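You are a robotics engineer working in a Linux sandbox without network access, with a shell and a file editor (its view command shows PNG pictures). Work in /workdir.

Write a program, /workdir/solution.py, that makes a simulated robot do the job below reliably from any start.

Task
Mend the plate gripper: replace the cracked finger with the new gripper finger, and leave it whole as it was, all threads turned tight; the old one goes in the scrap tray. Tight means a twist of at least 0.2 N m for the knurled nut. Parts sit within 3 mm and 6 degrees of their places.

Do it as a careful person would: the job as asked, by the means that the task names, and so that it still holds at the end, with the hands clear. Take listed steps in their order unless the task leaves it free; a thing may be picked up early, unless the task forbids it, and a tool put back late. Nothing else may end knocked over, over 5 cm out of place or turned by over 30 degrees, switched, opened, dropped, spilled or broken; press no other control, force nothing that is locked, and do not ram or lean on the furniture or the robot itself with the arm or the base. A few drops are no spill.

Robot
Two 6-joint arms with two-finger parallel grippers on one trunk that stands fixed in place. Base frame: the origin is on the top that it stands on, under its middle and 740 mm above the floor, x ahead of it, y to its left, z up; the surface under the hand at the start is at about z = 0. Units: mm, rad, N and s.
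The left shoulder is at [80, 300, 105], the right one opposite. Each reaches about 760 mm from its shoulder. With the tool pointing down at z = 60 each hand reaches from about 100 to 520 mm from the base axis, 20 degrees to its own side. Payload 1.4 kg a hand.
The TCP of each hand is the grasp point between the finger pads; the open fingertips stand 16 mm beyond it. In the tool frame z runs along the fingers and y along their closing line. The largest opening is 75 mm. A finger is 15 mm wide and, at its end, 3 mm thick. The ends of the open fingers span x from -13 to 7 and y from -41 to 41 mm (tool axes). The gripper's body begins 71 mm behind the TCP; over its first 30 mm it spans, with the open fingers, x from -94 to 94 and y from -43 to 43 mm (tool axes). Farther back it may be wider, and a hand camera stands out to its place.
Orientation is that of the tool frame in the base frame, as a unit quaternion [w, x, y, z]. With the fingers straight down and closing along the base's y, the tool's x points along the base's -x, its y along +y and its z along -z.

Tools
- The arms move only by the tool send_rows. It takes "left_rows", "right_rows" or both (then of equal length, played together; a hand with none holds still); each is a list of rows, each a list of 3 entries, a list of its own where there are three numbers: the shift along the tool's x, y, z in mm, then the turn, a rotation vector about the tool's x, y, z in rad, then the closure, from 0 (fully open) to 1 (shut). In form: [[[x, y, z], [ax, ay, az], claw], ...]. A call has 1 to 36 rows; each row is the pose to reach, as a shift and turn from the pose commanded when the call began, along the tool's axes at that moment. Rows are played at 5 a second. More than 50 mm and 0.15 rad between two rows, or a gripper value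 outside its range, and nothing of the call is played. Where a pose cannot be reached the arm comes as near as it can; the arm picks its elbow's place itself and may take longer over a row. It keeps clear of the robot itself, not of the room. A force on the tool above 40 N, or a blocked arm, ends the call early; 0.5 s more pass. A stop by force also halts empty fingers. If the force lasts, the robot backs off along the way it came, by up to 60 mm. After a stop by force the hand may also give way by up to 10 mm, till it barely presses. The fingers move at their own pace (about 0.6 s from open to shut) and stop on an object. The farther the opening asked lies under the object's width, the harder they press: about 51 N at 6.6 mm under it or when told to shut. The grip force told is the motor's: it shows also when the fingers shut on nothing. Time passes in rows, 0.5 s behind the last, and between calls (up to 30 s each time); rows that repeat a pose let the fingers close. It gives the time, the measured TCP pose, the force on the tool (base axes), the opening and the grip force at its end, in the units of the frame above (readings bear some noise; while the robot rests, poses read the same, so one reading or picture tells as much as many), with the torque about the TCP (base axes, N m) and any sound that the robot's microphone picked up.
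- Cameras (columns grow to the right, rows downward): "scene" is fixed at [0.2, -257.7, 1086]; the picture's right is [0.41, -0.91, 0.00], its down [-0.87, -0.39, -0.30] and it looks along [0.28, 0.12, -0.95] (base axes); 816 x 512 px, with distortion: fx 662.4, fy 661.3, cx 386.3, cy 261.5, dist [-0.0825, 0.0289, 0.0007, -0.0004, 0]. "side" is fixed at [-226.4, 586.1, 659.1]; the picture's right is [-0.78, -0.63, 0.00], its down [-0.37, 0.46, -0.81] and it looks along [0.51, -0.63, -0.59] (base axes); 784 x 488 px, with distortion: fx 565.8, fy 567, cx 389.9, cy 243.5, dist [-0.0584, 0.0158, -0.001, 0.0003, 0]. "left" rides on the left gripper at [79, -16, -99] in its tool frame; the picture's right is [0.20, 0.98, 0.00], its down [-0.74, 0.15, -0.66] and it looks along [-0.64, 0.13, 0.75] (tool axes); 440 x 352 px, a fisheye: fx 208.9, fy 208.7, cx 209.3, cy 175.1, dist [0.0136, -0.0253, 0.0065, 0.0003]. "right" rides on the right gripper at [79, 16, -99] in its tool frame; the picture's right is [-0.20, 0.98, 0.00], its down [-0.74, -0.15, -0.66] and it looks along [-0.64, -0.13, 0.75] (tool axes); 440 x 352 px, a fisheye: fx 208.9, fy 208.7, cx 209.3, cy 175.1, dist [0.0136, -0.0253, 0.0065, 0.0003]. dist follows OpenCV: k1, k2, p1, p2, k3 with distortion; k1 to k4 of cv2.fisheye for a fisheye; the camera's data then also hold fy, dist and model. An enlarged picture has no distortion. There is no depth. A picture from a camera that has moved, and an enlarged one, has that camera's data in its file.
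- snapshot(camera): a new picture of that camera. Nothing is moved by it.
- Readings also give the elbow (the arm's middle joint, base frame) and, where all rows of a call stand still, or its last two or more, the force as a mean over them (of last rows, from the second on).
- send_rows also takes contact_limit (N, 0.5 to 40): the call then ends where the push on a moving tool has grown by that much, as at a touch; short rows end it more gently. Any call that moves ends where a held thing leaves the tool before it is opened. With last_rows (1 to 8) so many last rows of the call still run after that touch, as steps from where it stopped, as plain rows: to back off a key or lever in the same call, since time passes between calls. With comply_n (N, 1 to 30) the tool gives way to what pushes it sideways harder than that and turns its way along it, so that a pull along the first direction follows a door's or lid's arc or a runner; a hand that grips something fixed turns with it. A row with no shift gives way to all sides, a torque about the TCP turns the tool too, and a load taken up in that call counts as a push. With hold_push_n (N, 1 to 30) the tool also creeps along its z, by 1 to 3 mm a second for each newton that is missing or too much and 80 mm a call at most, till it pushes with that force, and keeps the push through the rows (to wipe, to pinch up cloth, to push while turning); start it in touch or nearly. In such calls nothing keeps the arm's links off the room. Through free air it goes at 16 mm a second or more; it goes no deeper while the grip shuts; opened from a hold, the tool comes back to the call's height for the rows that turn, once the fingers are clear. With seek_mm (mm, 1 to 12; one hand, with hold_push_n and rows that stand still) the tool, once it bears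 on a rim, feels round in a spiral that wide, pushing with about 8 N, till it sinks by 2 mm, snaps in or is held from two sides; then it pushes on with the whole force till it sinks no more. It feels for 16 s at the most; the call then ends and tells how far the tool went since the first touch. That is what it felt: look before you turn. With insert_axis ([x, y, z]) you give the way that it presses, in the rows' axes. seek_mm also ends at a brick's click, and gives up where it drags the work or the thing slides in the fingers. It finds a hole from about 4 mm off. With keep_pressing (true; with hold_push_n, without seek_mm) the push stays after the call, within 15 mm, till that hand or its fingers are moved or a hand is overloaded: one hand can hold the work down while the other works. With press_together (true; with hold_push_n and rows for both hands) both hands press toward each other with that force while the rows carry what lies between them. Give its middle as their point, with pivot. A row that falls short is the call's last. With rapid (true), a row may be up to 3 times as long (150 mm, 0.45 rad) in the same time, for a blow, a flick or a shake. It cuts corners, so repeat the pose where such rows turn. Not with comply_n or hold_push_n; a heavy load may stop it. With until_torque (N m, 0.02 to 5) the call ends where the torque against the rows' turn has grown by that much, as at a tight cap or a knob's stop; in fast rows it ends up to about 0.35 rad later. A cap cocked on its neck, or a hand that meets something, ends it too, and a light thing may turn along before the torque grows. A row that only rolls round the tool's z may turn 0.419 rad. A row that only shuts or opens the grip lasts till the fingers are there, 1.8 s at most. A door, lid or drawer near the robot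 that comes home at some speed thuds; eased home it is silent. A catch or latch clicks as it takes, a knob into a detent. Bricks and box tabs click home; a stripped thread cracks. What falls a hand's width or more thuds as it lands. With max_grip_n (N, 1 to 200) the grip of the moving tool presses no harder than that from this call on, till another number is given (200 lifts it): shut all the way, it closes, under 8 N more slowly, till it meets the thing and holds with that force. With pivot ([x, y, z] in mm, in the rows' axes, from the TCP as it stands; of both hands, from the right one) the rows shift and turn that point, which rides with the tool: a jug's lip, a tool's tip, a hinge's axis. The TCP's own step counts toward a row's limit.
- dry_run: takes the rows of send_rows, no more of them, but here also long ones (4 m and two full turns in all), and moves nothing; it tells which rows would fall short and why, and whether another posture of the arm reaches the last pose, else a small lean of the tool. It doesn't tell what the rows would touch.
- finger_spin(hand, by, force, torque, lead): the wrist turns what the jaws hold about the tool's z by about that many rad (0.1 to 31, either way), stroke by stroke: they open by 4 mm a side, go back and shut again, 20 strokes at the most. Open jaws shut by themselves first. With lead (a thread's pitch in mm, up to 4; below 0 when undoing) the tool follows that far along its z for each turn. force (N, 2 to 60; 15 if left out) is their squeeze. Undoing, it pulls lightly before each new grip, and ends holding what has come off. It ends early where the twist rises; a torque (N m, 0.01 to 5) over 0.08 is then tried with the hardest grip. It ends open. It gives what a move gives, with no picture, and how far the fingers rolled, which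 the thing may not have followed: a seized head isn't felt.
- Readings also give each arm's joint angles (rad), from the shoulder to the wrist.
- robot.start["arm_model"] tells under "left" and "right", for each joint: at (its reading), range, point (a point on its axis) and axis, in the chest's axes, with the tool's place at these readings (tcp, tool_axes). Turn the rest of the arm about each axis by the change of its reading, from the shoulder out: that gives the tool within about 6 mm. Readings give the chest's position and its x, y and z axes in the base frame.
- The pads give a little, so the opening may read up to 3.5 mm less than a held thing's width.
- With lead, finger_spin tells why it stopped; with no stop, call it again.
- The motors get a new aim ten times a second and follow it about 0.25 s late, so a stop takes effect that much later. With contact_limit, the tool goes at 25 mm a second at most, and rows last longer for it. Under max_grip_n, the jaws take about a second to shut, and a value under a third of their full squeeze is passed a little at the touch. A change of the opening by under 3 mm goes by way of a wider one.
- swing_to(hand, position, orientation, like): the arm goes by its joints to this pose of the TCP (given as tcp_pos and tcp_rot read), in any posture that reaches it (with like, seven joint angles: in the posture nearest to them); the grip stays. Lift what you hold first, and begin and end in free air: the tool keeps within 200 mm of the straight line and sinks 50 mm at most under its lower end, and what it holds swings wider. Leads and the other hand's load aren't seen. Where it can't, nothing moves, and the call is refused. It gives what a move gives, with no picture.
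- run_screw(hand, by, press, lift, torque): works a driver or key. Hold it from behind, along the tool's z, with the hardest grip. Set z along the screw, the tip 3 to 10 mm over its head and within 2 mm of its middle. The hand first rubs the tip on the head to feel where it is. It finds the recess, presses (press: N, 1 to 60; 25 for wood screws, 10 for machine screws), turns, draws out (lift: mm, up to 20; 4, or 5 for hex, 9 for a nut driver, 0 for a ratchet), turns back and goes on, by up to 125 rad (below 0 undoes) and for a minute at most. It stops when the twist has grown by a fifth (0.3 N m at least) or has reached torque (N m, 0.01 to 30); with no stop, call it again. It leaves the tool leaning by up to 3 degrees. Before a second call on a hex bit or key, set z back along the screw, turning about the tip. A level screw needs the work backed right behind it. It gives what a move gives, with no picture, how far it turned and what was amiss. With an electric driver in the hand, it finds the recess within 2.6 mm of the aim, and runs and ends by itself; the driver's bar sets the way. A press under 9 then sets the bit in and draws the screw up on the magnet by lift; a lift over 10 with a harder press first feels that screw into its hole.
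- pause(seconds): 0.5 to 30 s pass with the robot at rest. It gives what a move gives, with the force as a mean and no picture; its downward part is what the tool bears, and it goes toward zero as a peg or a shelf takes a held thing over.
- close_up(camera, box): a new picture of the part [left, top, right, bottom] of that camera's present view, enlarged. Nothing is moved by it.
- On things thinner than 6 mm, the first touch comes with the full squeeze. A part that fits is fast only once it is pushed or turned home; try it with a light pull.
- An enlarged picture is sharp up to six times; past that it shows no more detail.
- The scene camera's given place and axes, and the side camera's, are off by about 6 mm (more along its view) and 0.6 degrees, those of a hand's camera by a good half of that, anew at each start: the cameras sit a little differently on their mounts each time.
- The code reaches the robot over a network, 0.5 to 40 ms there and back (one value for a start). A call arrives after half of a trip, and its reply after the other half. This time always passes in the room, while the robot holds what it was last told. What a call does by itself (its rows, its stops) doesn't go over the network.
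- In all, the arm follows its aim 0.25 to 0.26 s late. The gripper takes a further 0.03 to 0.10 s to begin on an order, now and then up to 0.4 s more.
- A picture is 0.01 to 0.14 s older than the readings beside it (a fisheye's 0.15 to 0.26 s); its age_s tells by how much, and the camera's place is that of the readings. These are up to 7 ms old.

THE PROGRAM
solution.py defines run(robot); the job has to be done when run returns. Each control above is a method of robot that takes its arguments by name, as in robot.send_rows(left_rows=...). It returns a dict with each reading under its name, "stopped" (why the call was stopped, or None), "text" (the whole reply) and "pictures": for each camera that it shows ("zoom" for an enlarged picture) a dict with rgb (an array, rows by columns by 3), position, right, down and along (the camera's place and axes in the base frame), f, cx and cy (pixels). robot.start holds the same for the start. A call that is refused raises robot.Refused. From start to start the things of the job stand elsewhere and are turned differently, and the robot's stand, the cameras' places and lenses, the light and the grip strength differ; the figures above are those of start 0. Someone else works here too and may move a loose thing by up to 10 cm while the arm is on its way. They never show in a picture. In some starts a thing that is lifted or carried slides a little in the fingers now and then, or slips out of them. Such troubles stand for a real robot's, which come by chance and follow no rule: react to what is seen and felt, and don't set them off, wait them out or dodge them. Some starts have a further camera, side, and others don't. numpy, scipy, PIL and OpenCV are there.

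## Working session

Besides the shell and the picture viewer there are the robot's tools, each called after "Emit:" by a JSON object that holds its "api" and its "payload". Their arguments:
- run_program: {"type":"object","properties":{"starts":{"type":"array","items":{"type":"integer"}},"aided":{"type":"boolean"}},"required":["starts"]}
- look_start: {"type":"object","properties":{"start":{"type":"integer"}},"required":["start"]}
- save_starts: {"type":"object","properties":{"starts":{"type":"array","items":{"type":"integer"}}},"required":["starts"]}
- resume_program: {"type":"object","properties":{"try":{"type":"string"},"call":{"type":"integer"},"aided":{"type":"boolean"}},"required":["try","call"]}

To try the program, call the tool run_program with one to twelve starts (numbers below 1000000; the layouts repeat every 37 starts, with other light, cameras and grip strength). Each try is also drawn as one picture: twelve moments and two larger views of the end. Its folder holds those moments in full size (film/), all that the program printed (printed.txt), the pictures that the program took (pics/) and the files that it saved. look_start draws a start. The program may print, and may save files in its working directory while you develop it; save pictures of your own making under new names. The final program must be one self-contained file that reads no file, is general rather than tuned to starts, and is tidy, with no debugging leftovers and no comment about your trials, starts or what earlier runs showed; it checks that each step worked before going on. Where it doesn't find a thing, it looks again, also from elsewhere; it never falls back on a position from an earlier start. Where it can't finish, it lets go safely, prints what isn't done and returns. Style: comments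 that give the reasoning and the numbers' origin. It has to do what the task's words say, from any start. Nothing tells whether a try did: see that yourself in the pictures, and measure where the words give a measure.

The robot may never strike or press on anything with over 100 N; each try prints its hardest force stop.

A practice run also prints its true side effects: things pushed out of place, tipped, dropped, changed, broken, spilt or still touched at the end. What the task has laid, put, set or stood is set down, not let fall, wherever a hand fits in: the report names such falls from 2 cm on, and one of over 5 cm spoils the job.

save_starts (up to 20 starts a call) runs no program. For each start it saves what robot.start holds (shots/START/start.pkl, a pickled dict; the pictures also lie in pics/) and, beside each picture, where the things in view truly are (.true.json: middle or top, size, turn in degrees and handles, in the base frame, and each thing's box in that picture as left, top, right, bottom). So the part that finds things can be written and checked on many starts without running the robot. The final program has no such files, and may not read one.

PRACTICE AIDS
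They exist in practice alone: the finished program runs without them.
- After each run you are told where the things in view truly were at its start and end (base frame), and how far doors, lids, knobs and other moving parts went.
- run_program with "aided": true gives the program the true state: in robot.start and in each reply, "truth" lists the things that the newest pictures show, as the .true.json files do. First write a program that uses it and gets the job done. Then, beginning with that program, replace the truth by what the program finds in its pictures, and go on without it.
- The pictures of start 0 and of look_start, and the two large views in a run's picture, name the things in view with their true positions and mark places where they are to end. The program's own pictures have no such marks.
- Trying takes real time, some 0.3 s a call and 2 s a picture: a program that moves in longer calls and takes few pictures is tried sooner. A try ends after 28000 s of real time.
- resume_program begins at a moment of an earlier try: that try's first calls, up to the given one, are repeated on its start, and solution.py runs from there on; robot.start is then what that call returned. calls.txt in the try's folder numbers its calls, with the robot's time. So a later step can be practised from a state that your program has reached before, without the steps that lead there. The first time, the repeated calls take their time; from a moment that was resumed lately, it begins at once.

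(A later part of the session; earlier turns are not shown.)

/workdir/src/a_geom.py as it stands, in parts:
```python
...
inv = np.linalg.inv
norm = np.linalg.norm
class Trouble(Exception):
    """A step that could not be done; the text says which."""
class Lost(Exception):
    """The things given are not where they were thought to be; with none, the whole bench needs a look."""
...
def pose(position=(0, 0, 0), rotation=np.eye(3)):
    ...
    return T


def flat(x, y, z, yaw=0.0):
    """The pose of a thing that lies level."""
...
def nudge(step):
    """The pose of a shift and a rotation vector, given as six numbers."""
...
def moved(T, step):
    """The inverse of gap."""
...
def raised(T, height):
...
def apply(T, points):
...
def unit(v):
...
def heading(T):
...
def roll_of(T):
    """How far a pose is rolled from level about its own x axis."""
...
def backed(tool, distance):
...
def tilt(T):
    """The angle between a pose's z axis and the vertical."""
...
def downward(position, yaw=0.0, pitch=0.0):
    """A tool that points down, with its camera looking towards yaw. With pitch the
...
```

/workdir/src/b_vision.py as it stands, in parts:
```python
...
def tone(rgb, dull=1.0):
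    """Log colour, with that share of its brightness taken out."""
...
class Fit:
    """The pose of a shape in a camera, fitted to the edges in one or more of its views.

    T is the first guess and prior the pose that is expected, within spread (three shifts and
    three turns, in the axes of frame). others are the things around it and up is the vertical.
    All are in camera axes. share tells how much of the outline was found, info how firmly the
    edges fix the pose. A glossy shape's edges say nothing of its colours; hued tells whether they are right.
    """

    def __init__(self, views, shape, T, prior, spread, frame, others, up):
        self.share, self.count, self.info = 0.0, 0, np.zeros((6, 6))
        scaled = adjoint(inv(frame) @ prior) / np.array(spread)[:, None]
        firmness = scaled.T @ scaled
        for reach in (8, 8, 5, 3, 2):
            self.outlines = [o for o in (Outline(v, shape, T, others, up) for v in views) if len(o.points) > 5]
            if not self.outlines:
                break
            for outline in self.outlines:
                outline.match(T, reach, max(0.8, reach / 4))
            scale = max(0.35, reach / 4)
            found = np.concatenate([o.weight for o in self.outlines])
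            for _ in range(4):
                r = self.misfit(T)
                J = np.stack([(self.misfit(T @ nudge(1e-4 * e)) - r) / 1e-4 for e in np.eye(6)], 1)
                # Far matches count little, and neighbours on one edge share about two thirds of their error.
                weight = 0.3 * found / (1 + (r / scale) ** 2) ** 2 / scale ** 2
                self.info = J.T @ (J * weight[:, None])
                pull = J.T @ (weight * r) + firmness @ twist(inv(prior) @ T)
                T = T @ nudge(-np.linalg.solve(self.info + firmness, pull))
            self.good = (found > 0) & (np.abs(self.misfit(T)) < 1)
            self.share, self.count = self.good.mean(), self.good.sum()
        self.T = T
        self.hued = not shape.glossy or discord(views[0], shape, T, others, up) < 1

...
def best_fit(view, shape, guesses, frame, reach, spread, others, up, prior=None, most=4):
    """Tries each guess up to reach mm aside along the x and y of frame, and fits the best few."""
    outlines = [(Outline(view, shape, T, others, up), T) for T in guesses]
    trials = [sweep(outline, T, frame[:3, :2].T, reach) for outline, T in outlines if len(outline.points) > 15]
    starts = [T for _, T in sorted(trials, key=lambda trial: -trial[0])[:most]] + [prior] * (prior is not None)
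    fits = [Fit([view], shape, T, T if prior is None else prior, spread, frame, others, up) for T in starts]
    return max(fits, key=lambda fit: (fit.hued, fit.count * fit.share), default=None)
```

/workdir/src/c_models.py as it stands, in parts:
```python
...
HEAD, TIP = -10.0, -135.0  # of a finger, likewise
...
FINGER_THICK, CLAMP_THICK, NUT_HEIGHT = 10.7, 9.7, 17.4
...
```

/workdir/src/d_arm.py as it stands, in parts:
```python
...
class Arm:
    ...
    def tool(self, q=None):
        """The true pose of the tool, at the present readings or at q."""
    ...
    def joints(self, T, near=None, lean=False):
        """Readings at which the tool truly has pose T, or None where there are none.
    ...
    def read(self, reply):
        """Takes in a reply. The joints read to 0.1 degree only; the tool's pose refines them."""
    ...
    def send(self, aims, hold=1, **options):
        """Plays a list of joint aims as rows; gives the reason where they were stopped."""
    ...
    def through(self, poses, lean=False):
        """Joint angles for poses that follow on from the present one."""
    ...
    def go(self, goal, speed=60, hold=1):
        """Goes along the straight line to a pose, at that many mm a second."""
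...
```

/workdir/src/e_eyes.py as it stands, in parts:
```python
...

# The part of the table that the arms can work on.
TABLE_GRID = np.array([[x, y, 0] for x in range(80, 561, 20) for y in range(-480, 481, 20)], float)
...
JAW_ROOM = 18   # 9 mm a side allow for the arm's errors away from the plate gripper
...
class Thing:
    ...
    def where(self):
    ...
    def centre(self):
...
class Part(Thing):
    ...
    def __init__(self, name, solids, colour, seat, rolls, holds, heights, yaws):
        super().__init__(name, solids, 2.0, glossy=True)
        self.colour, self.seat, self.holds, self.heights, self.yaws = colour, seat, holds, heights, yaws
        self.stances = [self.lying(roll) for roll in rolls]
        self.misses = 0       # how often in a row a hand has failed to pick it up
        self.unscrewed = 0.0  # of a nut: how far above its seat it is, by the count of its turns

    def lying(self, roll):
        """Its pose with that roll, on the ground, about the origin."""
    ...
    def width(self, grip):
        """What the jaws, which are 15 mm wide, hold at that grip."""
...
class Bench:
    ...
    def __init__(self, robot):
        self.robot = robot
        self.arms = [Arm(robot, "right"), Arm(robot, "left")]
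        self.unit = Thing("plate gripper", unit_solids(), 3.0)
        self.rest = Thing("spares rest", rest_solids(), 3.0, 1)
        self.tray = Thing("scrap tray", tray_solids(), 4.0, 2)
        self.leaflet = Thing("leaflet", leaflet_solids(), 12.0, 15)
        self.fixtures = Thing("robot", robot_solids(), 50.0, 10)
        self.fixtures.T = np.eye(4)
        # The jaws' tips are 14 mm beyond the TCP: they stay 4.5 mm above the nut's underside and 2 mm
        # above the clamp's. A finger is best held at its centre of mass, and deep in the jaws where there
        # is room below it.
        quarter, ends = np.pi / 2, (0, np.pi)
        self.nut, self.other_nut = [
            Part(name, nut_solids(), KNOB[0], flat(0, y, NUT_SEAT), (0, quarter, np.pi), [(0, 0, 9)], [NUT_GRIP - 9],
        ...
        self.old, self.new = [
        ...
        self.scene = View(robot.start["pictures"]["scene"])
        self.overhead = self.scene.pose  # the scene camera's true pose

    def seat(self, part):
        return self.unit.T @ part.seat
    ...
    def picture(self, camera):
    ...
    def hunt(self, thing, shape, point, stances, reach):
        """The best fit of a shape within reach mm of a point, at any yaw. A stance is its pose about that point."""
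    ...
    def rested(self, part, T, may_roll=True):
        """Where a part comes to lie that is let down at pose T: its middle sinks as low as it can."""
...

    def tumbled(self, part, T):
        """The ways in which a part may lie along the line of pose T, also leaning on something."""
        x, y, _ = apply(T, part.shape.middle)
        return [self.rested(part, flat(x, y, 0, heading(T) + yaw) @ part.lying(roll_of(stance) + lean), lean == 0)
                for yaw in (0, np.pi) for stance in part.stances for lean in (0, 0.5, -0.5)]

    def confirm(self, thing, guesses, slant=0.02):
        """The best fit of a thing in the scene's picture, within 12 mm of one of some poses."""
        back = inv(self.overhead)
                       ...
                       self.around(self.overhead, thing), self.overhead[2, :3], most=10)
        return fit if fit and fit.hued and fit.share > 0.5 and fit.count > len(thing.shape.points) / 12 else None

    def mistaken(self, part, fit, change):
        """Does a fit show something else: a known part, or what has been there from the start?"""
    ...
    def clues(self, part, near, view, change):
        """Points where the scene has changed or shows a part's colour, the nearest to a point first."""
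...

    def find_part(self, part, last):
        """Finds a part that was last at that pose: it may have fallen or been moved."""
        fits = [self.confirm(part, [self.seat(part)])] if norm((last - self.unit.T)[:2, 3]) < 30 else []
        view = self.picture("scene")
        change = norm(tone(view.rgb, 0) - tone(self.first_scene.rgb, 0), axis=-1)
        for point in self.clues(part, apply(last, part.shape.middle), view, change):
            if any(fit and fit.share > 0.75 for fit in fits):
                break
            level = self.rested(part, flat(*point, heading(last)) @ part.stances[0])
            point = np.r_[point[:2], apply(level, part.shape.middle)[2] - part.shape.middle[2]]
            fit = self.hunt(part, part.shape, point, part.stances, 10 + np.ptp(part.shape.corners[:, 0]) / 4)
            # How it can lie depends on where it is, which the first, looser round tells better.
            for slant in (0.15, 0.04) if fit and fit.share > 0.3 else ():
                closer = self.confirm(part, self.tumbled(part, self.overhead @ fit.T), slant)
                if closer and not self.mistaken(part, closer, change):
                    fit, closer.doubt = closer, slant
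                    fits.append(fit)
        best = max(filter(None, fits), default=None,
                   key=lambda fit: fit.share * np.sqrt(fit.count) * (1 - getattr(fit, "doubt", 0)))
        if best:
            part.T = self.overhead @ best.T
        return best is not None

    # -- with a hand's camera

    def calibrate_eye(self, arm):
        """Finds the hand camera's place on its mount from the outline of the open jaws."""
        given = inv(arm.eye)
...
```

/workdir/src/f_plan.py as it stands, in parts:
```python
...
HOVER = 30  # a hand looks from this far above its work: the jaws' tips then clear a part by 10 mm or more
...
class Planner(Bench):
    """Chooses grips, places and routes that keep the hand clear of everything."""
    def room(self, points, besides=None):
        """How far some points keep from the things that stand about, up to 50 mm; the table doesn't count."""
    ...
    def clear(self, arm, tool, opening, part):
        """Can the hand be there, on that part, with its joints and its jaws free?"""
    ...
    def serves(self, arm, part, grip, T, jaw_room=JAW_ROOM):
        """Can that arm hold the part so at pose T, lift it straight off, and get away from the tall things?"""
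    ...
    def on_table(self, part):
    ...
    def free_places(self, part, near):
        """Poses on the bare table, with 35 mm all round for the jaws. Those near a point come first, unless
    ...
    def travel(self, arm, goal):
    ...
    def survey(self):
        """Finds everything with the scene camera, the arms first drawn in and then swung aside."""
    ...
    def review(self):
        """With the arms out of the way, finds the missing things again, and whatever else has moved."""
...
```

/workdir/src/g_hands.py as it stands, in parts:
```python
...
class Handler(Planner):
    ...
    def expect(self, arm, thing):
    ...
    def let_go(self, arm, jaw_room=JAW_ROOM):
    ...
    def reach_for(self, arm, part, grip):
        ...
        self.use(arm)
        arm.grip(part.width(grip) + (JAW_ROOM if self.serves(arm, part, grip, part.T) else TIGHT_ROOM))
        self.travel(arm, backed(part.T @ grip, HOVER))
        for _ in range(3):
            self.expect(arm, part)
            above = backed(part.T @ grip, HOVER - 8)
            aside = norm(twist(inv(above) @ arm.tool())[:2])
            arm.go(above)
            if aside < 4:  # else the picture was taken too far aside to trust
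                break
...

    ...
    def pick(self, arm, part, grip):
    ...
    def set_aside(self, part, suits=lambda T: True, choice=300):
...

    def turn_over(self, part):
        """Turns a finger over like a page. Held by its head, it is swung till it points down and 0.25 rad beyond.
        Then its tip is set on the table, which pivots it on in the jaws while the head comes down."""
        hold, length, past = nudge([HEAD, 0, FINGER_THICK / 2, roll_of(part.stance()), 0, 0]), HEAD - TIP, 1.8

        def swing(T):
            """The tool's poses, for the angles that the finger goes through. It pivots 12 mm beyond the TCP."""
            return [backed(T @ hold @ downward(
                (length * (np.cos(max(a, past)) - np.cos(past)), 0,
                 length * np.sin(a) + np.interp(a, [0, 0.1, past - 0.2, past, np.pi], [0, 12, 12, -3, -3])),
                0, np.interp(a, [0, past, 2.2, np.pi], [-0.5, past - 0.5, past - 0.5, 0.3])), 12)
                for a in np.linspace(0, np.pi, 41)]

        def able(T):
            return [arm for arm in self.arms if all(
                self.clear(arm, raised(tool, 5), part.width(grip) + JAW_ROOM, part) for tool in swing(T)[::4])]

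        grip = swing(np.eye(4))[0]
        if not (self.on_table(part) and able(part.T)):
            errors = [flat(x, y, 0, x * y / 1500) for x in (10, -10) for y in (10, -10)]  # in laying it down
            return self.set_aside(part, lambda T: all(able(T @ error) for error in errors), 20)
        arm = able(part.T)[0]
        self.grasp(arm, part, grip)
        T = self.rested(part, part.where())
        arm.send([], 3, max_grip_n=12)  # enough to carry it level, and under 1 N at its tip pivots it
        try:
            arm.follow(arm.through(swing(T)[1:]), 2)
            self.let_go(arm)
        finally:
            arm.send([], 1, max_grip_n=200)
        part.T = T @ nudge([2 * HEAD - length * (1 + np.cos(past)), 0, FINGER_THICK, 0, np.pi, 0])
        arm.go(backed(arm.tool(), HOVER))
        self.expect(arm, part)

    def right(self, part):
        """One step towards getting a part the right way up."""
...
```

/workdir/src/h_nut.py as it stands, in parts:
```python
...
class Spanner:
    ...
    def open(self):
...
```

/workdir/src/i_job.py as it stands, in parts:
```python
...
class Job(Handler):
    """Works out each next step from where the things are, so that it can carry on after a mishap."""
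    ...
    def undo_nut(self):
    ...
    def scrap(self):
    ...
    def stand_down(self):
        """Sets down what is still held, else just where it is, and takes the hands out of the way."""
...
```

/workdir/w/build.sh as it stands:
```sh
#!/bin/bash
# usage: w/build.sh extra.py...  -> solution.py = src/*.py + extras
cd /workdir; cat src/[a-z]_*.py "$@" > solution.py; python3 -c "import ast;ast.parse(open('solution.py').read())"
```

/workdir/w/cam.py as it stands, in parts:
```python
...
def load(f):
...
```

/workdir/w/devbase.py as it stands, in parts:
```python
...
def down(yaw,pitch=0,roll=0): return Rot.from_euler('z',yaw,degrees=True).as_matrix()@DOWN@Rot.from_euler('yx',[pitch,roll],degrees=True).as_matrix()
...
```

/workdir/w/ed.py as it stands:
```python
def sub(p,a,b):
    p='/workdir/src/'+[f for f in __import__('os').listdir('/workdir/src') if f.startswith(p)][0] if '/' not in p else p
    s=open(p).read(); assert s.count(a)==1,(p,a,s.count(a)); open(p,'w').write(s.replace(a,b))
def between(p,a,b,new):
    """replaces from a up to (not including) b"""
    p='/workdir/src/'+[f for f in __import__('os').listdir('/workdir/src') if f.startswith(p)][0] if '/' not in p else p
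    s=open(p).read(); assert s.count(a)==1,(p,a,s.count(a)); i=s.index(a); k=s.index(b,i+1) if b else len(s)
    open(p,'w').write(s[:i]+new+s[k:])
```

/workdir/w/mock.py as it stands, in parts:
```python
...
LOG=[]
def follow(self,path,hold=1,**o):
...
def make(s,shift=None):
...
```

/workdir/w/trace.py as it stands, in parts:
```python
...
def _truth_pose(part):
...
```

```bash
cd /workdir && grep -v "stops so far" runs/038_start22/trace.txt | awk '/t=366.3/{f=1} f{print}' | grep -v "confirm \(leaf\|scrap\|spares\|knurl\|clamp\|crack\)" | head -90 | cut -c1-130 | sed 's/d \[0. 0. 0.\] \[0. 0. 0.\]//'
```

```text
> put_on new finger t=366.3
> turn_over new finger t=366.3
> set_aside new finger  20.00 t=366.3
!! Trouble ['no way was found to carry the new finger'] in plan plan t 366.3
> review  t=366.3
   fit058 [208] confirm new finger 0.90/274 d [ 0.1 -0.   0.2] [0.3 0.  0. ]
> put_on new finger t=366.3
> turn_over new finger t=366.3
> set_aside new finger  20.00 t=366.3
!! Trouble ['no way was found to carry the new finger'] in plan plan t 366.3
> review  t=366.3
   fit065 [215] confirm new finger 0.91/275 d [0. 0. 0.] [-0. -0.  0.]
> put_on new finger t=366.3
> turn_over new finger t=366.3
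> set_aside new finger  20.00 t=366.3
> shift new finger t=366.3
   fit066 [220] locate  0.70/559 d [-0.3  0.6 -0.8] [-0.1  0.5  0.3]
   fit067 [220] measure new finger 0.79/166 d [ 0.5 -0.5 -2.3] [-0.3  0.9 -0.3]
   fit068 [220] measure new finger 0.77/164 d [ 0.5 -0.5 -2.3] [-0.6  0.8 -0.3]
!! Lost ['new finger'] in shift shift t 495.6
> review  t=495.6
   fit075 [236] hunt new finger 0.94/288 
   fit076 [237] confirm new finger 0.49/151 
   fit077 [238] confirm new finger 0.38/121 
   fit078 [239] hunt new finger 0.24/47 
   fit079 [240] hunt new finger 0.40/84 
   fit080 [241] confirm new finger 0.37/84 
   fit081 [242] confirm new finger 0.39/89 
   fit082 [243] hunt new finger 0.89/68 
   fit083 [244] confirm new finger 0.60/90 
   fit084 [245] confirm new finger 0.62/93 
   fit085 [246] hunt new finger 0.21/35 
   fit086 [247] hunt new finger 0.82/143 
   fit087 [248] confirm new finger 0.25/54 
   fit088 [249] confirm new finger 0.63/166 
   fit089 [250] hunt new finger 0.50/87 
   fit090 [251] confirm new finger 0.51/111 
   fit091 [252] confirm new finger 0.62/108 
   fit092 [253] hunt new finger 0.00/0 
   fit093 [254] hunt new finger 0.24/36 
   fit094 [255] hunt new finger 0.05/11 
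   fit095 [256] hunt new finger 0.35/77 
   fit096 [257] confirm new finger 0.49/101 
   fit097 [258] confirm new finger 0.47/74 
  find_part new finger : (False, False, ([266.0, -231.0, 23.0], 108.0, 180))
   fit098 [262] hunt new finger 0.93/287 
   fit099 [263] confirm new finger 0.48/149 
   fit100 [264] confirm new finger 0.37/121 
   fit101 [265] hunt new finger 0.33/61 
   fit102 [266] confirm new finger 0.30/79 
   fit103 [267] confirm new finger 0.32/91 
   fit104 [268] hunt new finger 0.39/83 
   fit105 [269] confirm new finger 0.37/85 
   fit106 [270] confirm new finger 0.39/90 
   fit107 [271] hunt new finger 0.91/69 
   fit108 [272] confirm new finger 0.59/89 
   fit109 [273] confirm new finger 0.62/92 
   fit110 [274] hunt new finger 0.21/34 
   fit111 [275] hunt new finger 0.82/143 
   fit112 [276] confirm new finger 0.28/65 
   fit113 [277] confirm new finger 0.38/119 
   fit114 [278] hunt new finger 0.61/20 
   fit115 [279] confirm new finger 0.93/28 
   fit116 [280] confirm new finger 0.90/27 
   fit117 [281] hunt new finger 0.04/9 
   fit118 [282] hunt new finger 0.00/0 
   fit119 [283] hunt new finger 0.36/79 
   fit120 [284] confirm new finger 0.50/104 
   fit121 [285] confirm new finger 0.47/74 
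  find_part new finger : (False, False, ([266.0, -231.0, 23.0], 108.0, 180))
   fit122 [289] hunt new finger 0.95/292 
   fit123 [290] confirm new finger 0.50/156 
   fit124 [291] confirm new finger 0.51/152 
   fit125 [292] hunt new finger 0.18/34 
   fit126 [293] hunt new finger 0.64/64 
   fit127 [294] confirm new finger 0.60/89 
   fit128 [295] confirm new finger 0.62/92 
   fit129 [296] hunt new finger 0.48/76 
   fit130 [297] confirm new finger 0.57/87 
   fit131 [298] confirm new finger 0.42/93 
   fit132 [299] hunt new finger 0.22/36 
   fit133 [300] hunt new finger 0.80/115 
   fit134 [301] confirm new finger 0.41/82 
   fit135 [302] confirm new finger 0.63/166 
   fit136 [303] hunt new finger 0.17/21 
   fit137 [304] hunt new finger 0.26/68 
   fit138 [305] hunt new finger 0.05/14 
   fit139 [306] hunt new finger 0.04/5 
   fit140 [307] hunt new finger 0.00/0 
   fit141 [308] hunt new finger 0.19/42 
```

```bash
cd /workdir && cp -r src w/src_bak4 && cat > /tmp/e1.py <<'E'
exec(open('/workdir/w/ed.py').read())
between('g_','    def turn_over(self, part):','    def right(self, part):','''    def turn_over(self, part):
        """Turns a finger over like a page. Held by its head, it is swung till it points down and 0.25 rad beyond.
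        Then its tip is set on the table, which pivots it on in the jaws while the head comes down."""
        length, steep, stance = HEAD - TIP, np.pi / 2 - 0.25, part.stance()
        # The tool leans back to take it, so that it needn't lean as far forward. It pivots 12 mm beyond the TCP.
        grip = backed(nudge([HEAD, 0, FINGER_THICK / 2, roll_of(stance), 0, 0]) @ downward((0, 0, 0), 0, -0.5), 12)
        angles = steep * np.linspace(1, 0, 25) ** 1.5  # slower towards the table, which the tips stay just above
        descent = [backed(downward((TIP + length * np.cos(a), 0, length * np.sin(a) + np.interp(a, [0, 0.3], [8, 2])),
                                   np.pi, np.interp(a, [0, 0.95], [0.3, np.pi - steep - 0.5])), 12) for a in angles]

        def takers(T):
            return [arm for arm in self.arms if self.serves(arm, part, grip, T)]

        if not (self.on_table(part) and takers(part.T)):
            errors = [flat(x, y, 0, x * y / 1000) for x in (10, -10) for y in (10, -10)]  # in laying it down
            return self.set_aside(part, lambda T: all(takers(T @ error) for error in errors), 100)
        arm, opening = takers(part.T)[0], part.width(grip) + JAW_ROOM
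        ends = (T @ inv(stance) @ part.stances[0] for T in self.free_places(part, part.centre()))
        end = next((T for T in ends if all(self.clear(arm, T @ tool, opening, part) for tool in descent[::3])), None)
        if end is None:
            raise Trouble("there is no room to turn the %s over" % part.name)
        self.pick(arm, part, grip)
        self.travel(arm, raised(end @ descent[0], 20))
        arm.go(end @ descent[0], 30)
        arm.send([], 3, max_grip_n=12)  # enough to carry it, and under 1 N at its tip pivots it
        try:
            arm.follow(arm.through([end @ tool for tool in descent]), 2)
            self.let_go(arm)
        finally:
            arm.send([], 1, max_grip_n=200)
        part.T = end
        arm.go(backed(arm.tool(), HOVER))
        self.expect(arm, part)

''')
sub('g_','''        self.travel(arm, backed(part.T @ grip, HOVER))
        for _ in range(3):
            self.expect(arm, part)
''','''        self.travel(arm, backed(part.T @ grip, HOVER))
        upward = part.T[:3, 2]
        for _ in range(3):
            self.expect(arm, part)
            if norm(part.T[:3, 2] - upward) > 0.17:  # it lies otherwise than the grip was chosen for
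                raise Lost()
''')
sub('b_','''        self.T = T
        self.hued''','''        self.T, self.worth = T, self.count * self.share ** 3
        self.hued''')
sub('b_','key=lambda fit: (fit.hued, fit.count * fit.share)','key=lambda fit: (fit.hued, fit.worth)')
sub('b_','''All are in camera axes. share tells how much of the outline was found, info how firmly the
    edges fix the pose. A glossy''','''All are in camera axes. share tells how much of the outline was found, info how firmly the
    edges fix the pose, and worth ranks fits: a wrong pose may show more edges, but it misses more of them.
    A glossy''')
sub('e_','''        self.misses = 0       # how often in a row a hand has failed to pick it up
        self.unscrewed = 0.0  # of a nut: how far above its seat it is, by the count of its turns
''','''        self.first_place = None  # where its middle was in the first picture of the whole bench
        self.misses = 0          # how often in a row a hand has failed to pick it up
        self.unscrewed = 0.0     # of a nut: how far above its seat it is, by the count of its turns
''')
sub('e_','''        self.overhead = self.scene.pose  # the scene camera's true pose
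''','''        self.overhead = self.scene.pose  # the scene camera's true pose
        self.first_scene = None          # its first picture with the arms out of the way
''')
between('e_','    def tumbled(self, part, T):','    def confirm(self','''    def tumbled(self, part, T):
        """The ways in which a part may lie along the line of pose T, also leaning on something next to it."""
        x, y, _ = apply(T, part.shape.middle)
        leans = (0, 0.5, -0.5) if self.room(apply(T, part.shape.points), part) < 10 else (0,)
        return [self.rested(part, flat(x, y, 0, heading(T) + yaw) @ part.lying(roll_of(stance) + lean), lean == 0)
                for yaw in (0, np.pi) for stance in part.stances for lean in leans]

''')
between('e_','    def find_part(self, part, last):',"    # -- with a hand's camera",'''    def find_part(self, part, last):
        """Finds a part that was last at that pose: it may have fallen or been moved."""
        seated = norm((last - self.unit.T)[:2, 3]) < 30 and self.confirm(part, [self.seat(part)])
        found = [(seated.worth, seated)] if seated else []
        view = self.picture("scene")
        change = norm(tone(view.rgb, 0) - tone(self.first_scene.rgb, 0), axis=-1)
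        for point in self.clues(part, apply(last, part.shape.middle), view, change):
            if any(fit.share > 0.75 for _, fit in found):
                break
            level = self.rested(part, flat(*point, heading(last)) @ part.stances[0])
            point = np.r_[point[:2], apply(level, part.shape.middle)[2] - part.shape.middle[2]]
            fit = self.hunt(part, part.shape, point, part.stances, 10 + np.ptp(part.shape.corners[:, 0]) / 4)
            if not fit or fit.share < 0.3:
                continue
            if convincing(fit, part, 0.75) and not self.mistaken(part, fit, change):
                found.append((0.6 * fit.worth, fit))
            # How it can lie depends on where it is, which each round tells better; so each is trusted more.
            for slant, trust in ((0.15, 0.75), (0.04, 0.95)):
                closer = self.confirm(part, self.tumbled(part, self.overhead @ fit.T), slant)
                if closer and not self.mistaken(part, closer, change):
                    fit = closer
                    found.append((trust * fit.worth, fit))
        if found:
            part.T = self.overhead @ max(found, key=lambda entry: entry[0])[1].T
        return bool(found)

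''')
sub('e_','''        return fit if fit and fit.hued and fit.share > 0.5 and fit.count > len(thing.shape.points) / 12 else None
''','''        return fit if fit and convincing(fit, thing, 0.5) else None
''')
sub('e_','''# The part of the table that the arms can work on.''','''def convincing(fit, thing, share):
    """Does a fit have the thing's colours, that share of its outline, and more than a scrap of it in sight?"""
    return fit.hued and fit.share > share and fit.count > len(thing.shape.points) / 12


# The part of the table that the arms can work on.''')
E
python3 /tmp/e1.py && w/build.sh && cat w/x31.py && cat > w/t42.py <<'E'
src=open('/workdir/w/mock.py').read().split("if __name__")[0]; exec(src)
rng=np.random.default_rng(int(sys.argv[1]))
_tr=Planner.travel
for s in map(int,sys.argv[1:]):
    j,d=make(s); j.survey()
    for a in j.arms: a.calibrated=True
    j.undo_nut(); j.set_aside(j.nut); j.set_aside(j.clamp); j.scrap(); home=j.new.T
    for k in range(4):
        LOG.clear(); t=time.time()
        while True:
            p=apply(home,j.new.shape.middle)+np.r_[rng.normal(0,50,2),0]*(k>0)
            j.new.T=j.rested(j.new,flat(p[0],p[1],0,heading(home)+rng.normal(0,.8)*(k>0))@j.new.stances[3])
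            if j.new.centre()[2]<26 and tilt(j.new.T)<.3: break
        j.new.misses=0; n=0; e='ok'; c=j.new.centre().round()
        try:
            while j.new.stance() is not j.new.stances[0] and n<4: j.right(j.new); n+=1
        except Trouble as x:
            e='TROUBLE '+str(x)
            for a in j.arms:
                if a.load: j.let_go(a)
        print(s,c,e,n,'%.0fs'%(time.time()-t),j.new.centre().round(),' '.join(LOG),flush=True)
        for a in j.arms: a.q=a.joints(flat(*a.base,np.sign(a.base[1])*1.0)@downward((220,0,130)))
E
(python3 w/t42.py 22 2 4 6 > /tmp/a.txt 2>&1 &  python3 w/t42.py 11 21 0 28 > /tmp/b.txt 2>&1; wait); cat /tmp/a.txt /tmp/b.txt
```

```text
# press-drag and page-turn experiment
CAP=900
def show(j,tag):
    j.picture('scene'); print(tag,'believed',j.new.centre().round(),round(np.degrees(roll_of(j.new.where()))),'true',_truth_pose(j.new),'t',j.robot.clock)
def press_drag(j,part,press):
    arm=j.arms[0]; yaw=arm.bearing(part.centre()); hold=apply(part.T,[-57.5,-1,FINGER_THICK])
    tool=downward(hold+[0,0,14.2],yaw); arm.grip(30); j.travel(arm,raised(tool,25)); j.expect(arm,part); arm.grip(0)
    hold=apply(part.T,[-57.5,-1,FINGER_THICK]); tool=downward(hold+[0,0,14.2],yaw)
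    arm.go(raised(tool,6)); arm.go(raised(tool,-press),20,2); show(j,'pressed dz %.1f'%(arm.height()-tool[2,3]))
    way=part.T[:3,1]*30*np.sign(-part.T[:2,1]@(part.centre()[:2]-[330,-300]))
    arm.follow(arm.through([pose(way*k/6)@raised(tool,-press) for k in range(1,7)]),2)
    part.T=pose(way)@part.T; show(j,'dragged %s dz %.1f'%(way.round(),arm.height()-tool[2,3])); arm.go(raised(arm.tool(),30)); arm.grip(30)
def run(robot):
    j=Job(robot); j.survey(); part=j.new
    def attempt(f):
        try: f()
        except Lost as e:
            j.missing.update(e.args); j.review()
    attempt(lambda: j.turn_over(part)); show(j,'laid')
    for g in range(5):
        attempt(lambda: j.turn_over(part)); show(j,'turn')
22 [ 275. -216.   22.] ok 2 18s [ 260. -480.    5.] new>r
22 [ 322. -153.   15.] ok 2 25s [ 240. -480.    5.] new>rp0.1
22 [ 240. -192.   23.] ok 2 20s [ 240. -480.    5.] new>r
22 [ 382. -171.   10.] ok 2 14s [ 240. -480.    5.] new>r
2 [ 241. -104.   22.] ok 2 8s [ 300. -220.    5.] new>r
2 [175. -63.  18.] ok 2 7s [ 320. -240.    5.] new>r
2 [ 209. -142.    9.] ok 2 8s [ 320. -240.    5.] new>r
2 [ 249. -149.    9.] ok 2 9s [ 320. -240.    5.] new>r
4 [ 196. -202.   22.] ok 2 8s [ 300. -380.    5.] new>r
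4 [ 267. -318.   10.] ok 2 8s [ 300. -380.    5.] new>r
4 [ 185. -256.   14.] ok 2 8s [ 300. -380.    5.] new>rp0.5
4 [ 300. -167.   11.] ok 2 10s [ 360. -380.    5.] new>rp0.3 new>r
6 [ 388. -216.   22.] ok 2 8s [ 380. -420.    5.] new>r
6 [ 302. -232.   16.] ok 2 8s [ 300. -420.    5.] new>r
6 [ 282. -288.    8.] ok 2 8s [ 280. -420.    5.] new>r
6 [ 425. -174.    9.] ok 2 8s [ 400. -420.    5.] new>r
11 [114. -94.  22.] ok 2 11s [ 300. -220.    5.] new>r
11 [  88. -109.   19.] ok 2 11s [ 320. -240.    5.] new>rp0.3
11 [142. -97.  19.] ok 2 18s [ 300. -220.    5.] new>r
11 [ 21. -16.   5.] TROUBLE no hand gets at the new finger 0 17s [ 21. -16.   5.] 
21 [ 312. -261.   22.] ok 2 11s [ 300. -480.    5.] new>r
21 [ 236. -241.   17.] ok 2 10s [ 240. -480.    5.] new>r
21 [ 216. -302.    5.] ok 1 2s [ 300. -440.    5.] 
21 [ 252. -336.   11.] ok 2 9s [ 260. -480.    5.] new>rp0.1
0 [ 261. -190.   22.] ok 2 8s [ 300. -400.    5.] new>r
0 [ 280. -154.   15.] ok 2 8s [ 300. -380.    5.] new>r
0 [ 288. -138.    9.] ok 2 8s [ 300. -380.    5.] new>r
0 [ 220. -172.   22.] ok 2 8s [ 300. -380.    5.] new>r
28 [167. -82.  22.] ok 2 13s [280. 460.   5.] new>l
28 [ 125. -169.    5.] TROUBLE the right hand has no free way 0 6s [ 125. -169.   23.] 
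28 [ 215. -148.    8.] ok 2 12s [ 240. -480.    5.] new>rp0.2 new>r
28 [ 197. -170.    5.] ok 2 11s [ 240. -480.    5.] new>r
```

```bash
cd /workdir && cat > w/x32.py <<'E'

# page-turn experiment
CAP=800
def show(j,tag):
    j.picture('scene'); print('SHOW',tag,'believed',j.new.centre().round(),round(np.degrees(roll_of(j.new.where()))),'true',_truth_pose(j.new),'t',j.robot.clock)
def run(robot):
    j=Job(robot); j.survey(); part=j.new
    def attempt(f):
        try: f()
        except Lost as e:
            j.missing.update(e.args); j.review()
        except Trouble as e:
            j.review()
    for g in range(8):
        attempt(lambda: j.turn_over(part)); show(j,'turn')
    j.stand_down()
E
w/build.sh w/x32.py w/devhook.py w/trace.py
```

```text
(no output)
```

Emit:
{"api": "run_program", "payload": {"starts": [22,2,4], "aided": true}}

```text
start 22: the program ran to its end; ended at 520 s after 286 calls; force stops 0; side effects: none; picture: runs/039_start22/film.png
truly, at the start (base frame, mm): gripper finger middle [207.0, 8.0, 42.0], turned 90.0 degrees; finger clamp middle [257.0, 8.0, 52.0], turned -90.0 degrees; gripper finger middle [275.0, -216.0, 23.0], turned -90.0 degrees; finger clamp middle [257.0, -108.0, 52.0], turned -90.0 degrees; knurled nut middle [268.0, 8.0, 65.0], turned -90.0 degrees; knurled nut middle [268.0, -108.0, 65.0], turned -90.0 degrees; cracked finger middle [207.0, -108.0, 42.0], turned -90.0 degrees; scrap top [242.0, 148.0, 4.0], turned -76.0 degrees; leaflet middle [528.0, -241.0, 133.0], turned -102.0 degrees; spares rest middle [276.0, -216.0, 9.0], turned -90.0 degrees; scrap tray middle [242.0, 148.0, 15.0], turned -76.0 degrees
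truly, at the end (base frame, mm): gripper finger middle [207.0, 8.0, 42.0], turned 90.0 degrees; finger clamp middle [257.0, 8.0, 52.0], turned -90.0 degrees; gripper finger middle [286.0, -466.0, 6.0], turned 155.0 degrees; finger clamp middle [257.0, -108.0, 52.0], turned -90.0 degrees; knurled nut middle [268.0, 8.0, 65.0], turned -90.0 degrees; knurled nut middle [268.0, -108.0, 65.0], turned -90.0 degrees; cracked finger middle [207.0, -108.0, 42.0], turned -90.0 degrees; scrap top [242.0, 148.0, 4.0], turned -76.0 degrees; spares rest middle [276.0, -216.0, 9.0], turned -90.0 degrees; scrap tray middle [242.0, 148.0, 15.0], turned -76.0 degrees
> stand_down  t=513.0

start 2: the program ran to its end; ended at 433 s after 249 calls; force stops 0; side effects: none; picture: runs/039_start2/film.png
truly, at the start (base frame, mm): gripper finger middle [257.0, 108.0, 42.0], turned 90.0 degrees; finger clamp middle [307.0, 108.0, 52.0], turned -90.0 degrees; gripper finger middle [241.0, -104.0, 23.0], turned -102.0 degrees; finger clamp middle [307.0, -8.0, 52.0], turned -90.0 degrees; knurled nut middle [318.0, 108.0, 65.0], turned -90.0 degrees; knurled nut middle [318.0, -8.0, 65.0], turned -90.0 degrees; cracked finger middle [257.0, -8.0, 42.0], turned -90.0 degrees; scrap top [298.0, 275.0, 4.0], turned -107.0 degrees; scrap tray middle [298.0, 275.0, 15.0], turned -107.0 degrees; leaflet middle [595.0, -216.0, 133.0], turned -96.0 degrees; spares rest middle [242.0, -104.0, 9.0], turned -102.0 degrees
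truly, at the end (base frame, mm): gripper finger middle [257.0, 108.0, 42.0], turned 90.0 degrees; finger clamp middle [307.0, 108.0, 52.0], turned -90.0 degrees; gripper finger middle [288.0, -448.0, 6.0], turned -55.0 degrees; finger clamp middle [307.0, -8.0, 52.0], turned -90.0 degrees; knurled nut middle [318.0, 108.0, 65.0], turned -90.0 degrees; knurled nut middle [318.0, -8.0, 65.0], turned -90.0 degrees; cracked finger middle [257.0, -8.0, 42.0], turned -90.0 degrees; scrap top [298.0, 275.0, 4.0], turned -107.0 degrees; scrap tray middle [298.0, 275.0, 15.0], turned -107.0 degrees; spares rest middle [242.0, -104.0, 9.0], turned -102.0 degrees
> stand_down  t=425.3

start 4: the program ran to its end; ended at 516 s after 283 calls; force stops 1, the hardest at 40 N; side effects: none; picture: runs/039_start4/film.png
truly, at the start (base frame, mm): gripper finger middle [257.0, 8.0, 42.0], turned 90.0 degrees; finger clamp middle [307.0, 8.0, 52.0], turned -90.0 degrees; gripper finger middle [196.0, -202.0, 23.0], turned -117.0 degrees; finger clamp middle [307.0, -108.0, 52.0], turned -90.0 degrees; knurled nut middle [318.0, 8.0, 65.0], turned -90.0 degrees; knurled nut middle [318.0, -108.0, 65.0], turned -90.0 degrees; cracked finger middle [257.0, -108.0, 42.0], turned -90.0 degrees; scrap top [217.0, 131.0, 4.0], turned -81.0 degrees; leaflet middle [555.0, -344.0, 133.0], turned -78.0 degrees; spares rest middle [197.0, -203.0, 9.0], turned -117.0 degrees; scrap tray middle [217.0, 131.0, 15.0], turned -81.0 degrees
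truly, at the end (base frame, mm): gripper finger middle [257.0, 8.0, 42.0], turned 90.0 degrees; finger clamp middle [307.0, 8.0, 52.0], turned -90.0 degrees; gripper finger middle [328.0, -243.0, 6.0], turned -32.0 degrees; finger clamp middle [307.0, -108.0, 52.0], turned -90.0 degrees; knurled nut middle [318.0, 8.0, 65.0], turned -90.0 degrees; knurled nut middle [318.0, -108.0, 65.0], turned -90.0 degrees; cracked finger middle [257.0, -108.0, 42.0], turned -90.0 degrees; scrap top [217.0, 131.0, 4.0], turned -81.0 degrees; spares rest middle [197.0, -203.0, 9.0], turned -117.0 degrees; scrap tray middle [217.0, 131.0, 15.0], turned -81.0 degrees
> stand_down  t=499.7
```

```bash
cd /workdir && for s in 22 2 4; do echo == $s; grep -h "SHOW\|!!\|stopped\|heard\|find_part\|Traceback" runs/039_start$s/trace.txt | sed 's/array//g; s/new finger//; s/\. *\([],]\)/\1/g; s/  */ /g' | cut -c1-170; done
```

```text
== 22
SHOW turn believed [ 296. -378. 6] 0 true ([305.0, -365.0, 6.0], 1.0, 0) t 91.8
!! Lost [''] in turn_over expect t 137.5
 find_part : (True, (([ 297, -457, 5]), ([-128, -126, 2])), ([310.0, -448.0, 6.0], 180.0, 180))
SHOW turn believed [ 297. -457. 5] -179 true ([310.0, -448.0, 6.0], 180.0, 180) t 143.3
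SHOW turn believed [ 297. -470. 7] 1 true ([307.0, -467.0, 6.0], 2.0, 0) t 207.9
 [139] ('send_rows', 240.2, ['stopped in row 9 (right hand): the held thing left the tool; the commanded pose is now the measured one'])
!! Lost [''] in turn_over send t 241.0
 find_part : (True, (([ 304, -477, 5]), ([ 1, 2, 92])), ([318.0, -469.0, 6.0], 3.0, 0))
SHOW turn believed [ 304. -477. 5] 2 true ([318.0, -469.0, 6.0], 3.0, 0) t 248.6
!! Lost [''] in turn_over expect t 315.6
 find_part : (True, (([ 311, -496, 5]), ([ 85, 157, 2])), ([324.0, -488.0, 6.0], -146.0, 180))
SHOW turn believed [ 311. -496. 5] 178 true ([324.0, -488.0, 6.0], -146.0, 180) t 321.3
SHOW turn believed [ 275. -478. 6] 180 true ([285.0, -466.0, 6.0], -27.0, 180) t 384.2
!! Lost [''] in turn_over expect t 437.0
 find_part : (True, (([ 276, -493, 5]), ([ 2, 3, 95])), ([290.0, -484.0, 6.0], 6.0, 0))
SHOW turn believed [ 276. -493. 5] 3 true ([290.0, -484.0, 6.0], 6.0, 0) t 442.9
SHOW turn believed [ 275. -477. 6] 0 true ([286.0, -466.0, 6.0], 155.0, 0) t 513.0
== 2
SHOW turn believed [ 298. -241. 4] 0 true ([289.0, -230.0, 6.0], -131.0, 0) t 88.0
!! Trouble ['the right hand has no free way'] in turn_over travel t 107.1
SHOW turn believed [ 98. -480. 93] 3 true ([92.0, -462.0, 92.0], -172.0, 32) t 118.5
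SHOW turn believed [ 242. -481. 4] 0 true ([236.0, -465.0, 6.0], 157.0, 0) t 137.6
!! Lost [''] in turn_over expect t 180.3
 find_part : (True, (([ 260, -466, 6]), ([-12, 179, 2])), ([252.0, -458.0, 6.0], -83.0, 180))
SHOW turn believed [ 260. -466. 6] 178 true ([252.0, -458.0, 6.0], -83.0, 180) t 188.2
!! Lost [''] in turn_over expect t 250.4
 find_part : (True, (([ 276, -451, 6]), ([ 1, 1, -174])), ([267.0, -443.0, 6.0], 95.0, 0))
SHOW turn believed [ 276. -451. 6] -1 true ([267.0, -443.0, 6.0], 95.0, 0) t 258.2
SHOW turn believed [ 273. -457. 5] 0 true ([266.0, -448.0, 6.0], 125.0, 0) t 308.8
!! Lost [''] in turn_over expect t 361.9
 find_part : (True, (([ 294, -450, 6]), ([ -9, 179, 3])), ([286.0, -443.0, 6.0], -85.0, 180))
SHOW turn believed [ 294. -450. 6] 178 true ([286.0, -443.0, 6.0], -85.0, 180) t 370.0
SHOW turn believed [ 293. -457. 6] 180 true ([288.0, -448.0, 6.0], -55.0, 180) t 425.3
== 4
SHOW turn believed [ 313. -298. 6] 0 true ([303.0, -298.0, 6.0], 153.0, 0) t 74.1
!! Lost [''] in turn_over expect t 119.6
 find_part : (True, (([ 332, -286, 5]), ([ 51, -172, -3])), ([324.0, -287.0, 6.0], -57.0, 180))
SHOW turn believed [ 332. -286. 5] 178 true ([324.0, -287.0, 6.0], -57.0, 180) t 129.0
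SHOW turn believed [ 338. -281. 4] 180 true ([331.0, -280.0, 6.0], -27.0, 180) t 186.3
!! Lost [''] in turn_over expect t 237.0
 find_part : (True, (([ 347, -260, 5]), ([ -1, 1, -117])), ([340.0, -260.0, 6.0], 152.0, 0))
SHOW turn believed [ 347. -260. 5] -1 true ([340.0, -260.0, 6.0], 152.0, 0) t 247.6
!! Lost [''] in turn_over expect t 313.0
 find_part : (True, (([ 327, -245, 5]), ([ 92, -154, -2])), ([320.0, -246.0, 6.0], -28.0, 180))
SHOW turn believed [ 327. -245. 5] 178 true ([320.0, -246.0, 6.0], -28.0, 180) t 323.5
SHOW turn believed [ 323. -252. 8] 1 true ([320.0, -246.0, 6.0], 151.0, 0) t 387.6
!! Lost [''] in turn_over expect t 446.6
 find_part : (True, (([ 326, -245, 5]), ([ 90, -155, -2])), ([319.0, -245.0, 6.0], -30.0, 180))
SHOW turn believed [ 326. -245. 5] 178 true ([319.0, -245.0, 6.0], -30.0, 180) t 457.4
 [271] ('send_rows', 492.0, ['stops so far: 1, the hardest at 40 N', 'stopped in row 1 (right hand): the force on the tool passed its limit at 40 N (the readings are from
!! Lost [''] in pick grasp t 493.9
 find_part : (True, (([ 335, -242, 5]), ([ 87, -157, -2])), ([328.0, -243.0, 6.0], -32.0, 180))
SHOW turn believed [ 335. -242. 5] 178 true ([328.0, -243.0, 6.0], -32.0, 180) t 499.7
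```

```bash
cd /workdir && python3 w/calls.py 039_start4 right 255 276 "gripper finger"; awk '/t=457.4/{f=1} f{print}' runs/039_start4/trace.txt | head -12 | cut -c1-200; python3 - <<'E'
import pickle,numpy as np
np.set_printoptions(precision=2,suppress=True,linewidth=200)
L=pickle.load(open('/workdir/runs/039_start4/log.pkl','rb'))
for i in (268,269,270,271):
    n,k,r=L[i]; print(i,n,r['right_joint angles'],r['right_grip_force']); print(np.array([a+b+[c] for a,b,c in k['right_rows']]))
print(r['text'][-500:])
E
```

```text
260 send 3 [  89.7 -511.9  123.9] q6 -0.03 F [ 0.  4. -2.] M -0.10 w 41.7 | [319.0, -245.0, 6.0] -30.0 180  
261 send 17 [ 284.4 -304.7   38.6] q6 1.49 F [ 3. -4.  0.] M -0.06 w 41.7 | [319.0, -245.0, 6.0] -30.0 180  
262 paus 0 [ 284.4 -304.6   38.5] q6 1.49 F [ 2. -4.  0.] M -0.00 w 41.7 | [319.0, -245.0, 6.0] -30.0 180  
264 send 3 [ 287.1 -300.6   28.9] q6 1.51 F [-1. -2.  3.] M -0.07 w 41.7 | [319.0, -245.0, 6.0] -30.0 180  
265 send 5 [ 284.9 -296.7   19.4] q6 1.56 F [-10. -16.  20.] M 0.08 w 41.1 | [319.0, -245.0, 6.0] -30.0 180  
266 send 3 [ 286.  -296.3   19.5] q6 1.56 F [ -9. -14.  15.] M 0.15 w 41.2 | [319.0, -245.0, 6.0] -30.0 180  
267 send 3 [ 286.3 -296.    19.5] q6 1.57 F [-11. -13.  18.] M 0.11 w 41.2 | [319.0, -245.0, 6.0] -30.0 180  
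268 send 3 [ 286.4 -295.9   19.3] q6 1.57 F [-10. -13.  17.] M 0.13 w 41.2 | [319.0, -245.0, 6.0] -30.0 180  
269 send 3 [ 286.3 -295.9   19.3] q6 1.57 F [ -9. -12.  18.] M 0.27 w 41.2 | [319.0, -245.0, 6.0] -30.0 180  
270 send 5 [ 286.2 -295.7   18.7] q6 1.57 F [-13. -14.  22.] M 0.17 w 41.1 | [319.0, -245.0, 6.0] -30.0 180  
271 send 3 [ 292.4 -294.7   19. ] q6 1.57 F [ 0.  2. -1.] M -0.04 w 34.3 | [328.0, -243.0, 6.0] -32.0 180 row 1  force on t
272 swin 0 [ 292.9 -294.6   19. ] q6 1.57 F [0. 0. 0.] M -0.02 w 34.1 | [328.0, -243.0, 6.0] -32.0 180  
273 send 3 [ 291.  -293.5   19.6] q6 1.57 F [ 0. -0.  1.] M 0.01 w 41.2 | [328.0, -243.0, 6.0] -32.0 180  
274 send 6 [ 289.8 -293.2   47.8] q6 1.57 F [ 1.  3. -5.] M 0.06 w 41.3 | [328.0, -243.0, 6.0] -32.0 180  
275 send 17 [  88.1 -507.8  123.7] q6 -0.03 F [ 1.  7. -4.] M 0.13 w 41.3 | [328.0, -243.0, 6.0] -32.0 180  
> turn_over new finger t=457.4
> pick right new finger  t=457.4
   fit076 [263] measure new finger 0.93/230 d [-2.4 -0.8 -0.2] [ 0.3 -0.3 -0.4]
   [271] ('send_rows', 492.0, ['stops so far: 1, the hardest at 40 N', 'stopped in row 1 (right hand): the force on the tool passed its limit at 40 N (the readings are from after the stop); the comman
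   [272] ('swing_to', 492.7, ['stops so far: 1, the hardest at 40 N'])
   [273] ('send_rows', 493.9, ['stops so far: 1, the hardest at 40 N'])
!! Lost ['new finger'] in pick grasp t 493.9
> review  t=493.9
   [274] ('send_rows', 495.6, ['stops so far: 1, the hardest at 40 N'])
   [275] ('send_rows', 499.7, ['stops so far: 1, the hardest at 40 N'])
   fit077 [276] confirm leaflet 1.00/122 d [ 0. -0. -0.] [-0.  0. -0.]
   fit078 [277] confirm scrap tray 0.92/386 d [ 0.3 -0.   0.3] [-0.  -0.7  0. ]
268 send_rows [-0.55, -0.037, 0.0, 2.51, 0.763, 1.042, 1.569] 0.1
[[-3.3  -3.67 -7.32  0.02  0.    0.05  0.44]
 [-0.06 -0.05  0.1   0.   -0.    0.    0.44]
 [-0.06 -0.05  0.1   0.   -0.    0.    0.44]]
269 send_rows [-0.55, -0.037, 0.0, 2.51, 0.763, 1.042, 1.567] 0.1
[[-3.15 -4.81 -7.22  0.02  0.    0.03  0.44]
 [-0.02 -1.21  0.   -0.   -0.   -0.03  0.44]
 [-0.02 -1.21  0.   -0.   -0.   -0.03  0.44]]
270 send_rows [-0.552, -0.033, 0.0, 2.51, 0.761, 1.04, 1.569] 0.1
[[-3.08 -2.59 -7.21  0.02  0.    0.08  0.44]
 [-2.56 -1.32 -3.96  0.02  0.    0.06  0.44]
 [-2.05 -0.06 -0.73  0.01  0.    0.04  0.44]
 [-1.55  1.2   2.51  0.   -0.    0.03  0.44]
 [-1.55  1.2   2.51  0.   -0.    0.03  0.44]]
271 send_rows [-0.545, -0.026, 0.0, 2.517, 0.721, 1.016, 1.573] 0.5
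[[-0.  0. -0. -0. -0. -0.  1.]
 [-0.  0. -0. -0. -0. -0.  1.]
 [-0.  0. -0. -0. -0. -0.  1.]]
width: 34.3
right_grip_force: 0.5
right_joint angles: [-0.545, -0.026, 0.0, 2.517, 0.721, 1.016, 1.573]
right_elbow: [71.8, -304.6, 370.9]
right joints allow a turn about the tool's z of: [0.349, -4.014]
chest position: [0.0, -0.2, 105.1]
chest axes: [[1.0, 0.0, 0.0], [0.0, 1.0, 0.0], [0.0, 0.0, 1.0]]
stops so far: 1, the hardest at 40 N
stopped in row 1 (right hand): the force on the tool passed its limit at 40 N (the readings are from after the stop); the commanded pose is now the measured one
```

```bash
cd /workdir && python3 - <<'E'
import pickle,numpy as np,glob
F=[];G=[]
for d in sorted(glob.glob('runs/034_*'))+sorted(glob.glob('runs/039_*')):
    L=pickle.load(open(d+'/log.pkl','rb'))
    for i,(n,k,r) in enumerate(L):
        if n!='send_rows' or not isinstance(r,dict): continue
        side='left' if 'left_rows' in k else 'right'
        f=r[side+'_contact_force']; p=r[side+'_tcp_pos']
        (F if p[2]>100 else G).append((f[2],np.linalg.norm(f),d[5:],i,p))
a=np.array([f[:2] for f in F]); print(len(a),np.percentile(a[:,0],[0,1,50,99,100]),np.percentile(a[:,1],[50,99,100]))
a=np.array([f[:2] for f in G]); print(len(a),np.percentile(a[:,0],[0,1,50,90,99,100]),np.percentile(a[:,1],[50,90,99,100]))
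for g in sorted(G,key=lambda g:-g[0])[:25]: print(g)
E
```

```text
325 [-5.    -4.652  1.1    5.7    6.1  ] [ 4.92848861 10.16366686 11.5758369 ]
2630 [-12.1  -4.9   0.9   4.6  15.7  23.8] [ 4.60488867  9.37267205 20.14800822 29.5223644 ]
(23.8, np.float64(23.821838719964504), '034_start21', 197, [157.3, -156.2, 60.7])
(22.2, np.float64(29.522364403956537), '039_start4', 270, [286.2, -295.7, 18.7])
(20.4, np.float64(25.343243675583437), '039_start2', 128, [204.3, -447.1, 13.2])
(20.4, np.float64(25.49862741403937), '039_start4', 200, [288.1, -294.4, 19.4])
(19.8, np.float64(27.192646064699186), '039_start4', 265, [284.9, -296.7, 19.4])
(18.8, np.float64(23.461457755220582), '039_start4', 163, [309.4, -308.8, 18.4])
(18.5, np.float64(23.67910471280534), '039_start22', 164, [312.3, -407.5, 17.0])
(18.1, np.float64(18.173056980046038), '034_start24', 200, [217.9, -68.7, 61.7])
(18.1, np.float64(24.904216510462643), '039_start4', 267, [286.3, -296.0, 19.5])
(18.0, np.float64(18.040232814462236), '034_start1', 219, [261.5, -111.6, 59.7])
(17.9, np.float64(23.24607493750289), '039_start2', 126, [204.5, -447.2, 13.8])
(17.9, np.float64(23.330023574784487), '039_start4', 269, [286.3, -295.9, 19.3])
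(17.8, np.float64(18.001111076819676), '034_start36', 264, [203.1, -97.8, 77.0])
(17.8, np.float64(21.911640741852263), '039_start4', 232, [289.7, -293.4, 17.8])
(17.7, np.float64(22.380795338861397), '039_start2', 125, [204.5, -447.2, 13.9])
(17.7, np.float64(22.197747633487502), '039_start22', 134, [298.8, -408.1, 17.5])
(17.6, np.float64(23.13827997064605), '039_start4', 197, [288.1, -294.2, 19.6])
(17.5, np.float64(21.523243250030884), '039_start2', 127, [204.5, -447.2, 14.0])
(16.8, np.float64(20.95805334471692), '039_start22', 159, [312.3, -407.3, 17.1])
(16.6, np.float64(20.53192635872241), '039_start4', 227, [288.8, -294.0, 17.8])
(16.6, np.float64(23.777510382712485), '039_start4', 268, [286.4, -295.9, 19.3])
(16.3, np.float64(22.85322734320035), '039_start4', 195, [288.4, -294.0, 19.9])
(16.0, np.float64(20.87223035518725), '039_start4', 198, [287.9, -294.2, 19.6])
(15.9, np.float64(16.55687168519464), '034_start22', 372, [257.9, -118.0, 74.5])
(15.9, np.float64(21.201415047114192), '039_start22', 160, [312.3, -407.3, 17.1])
```

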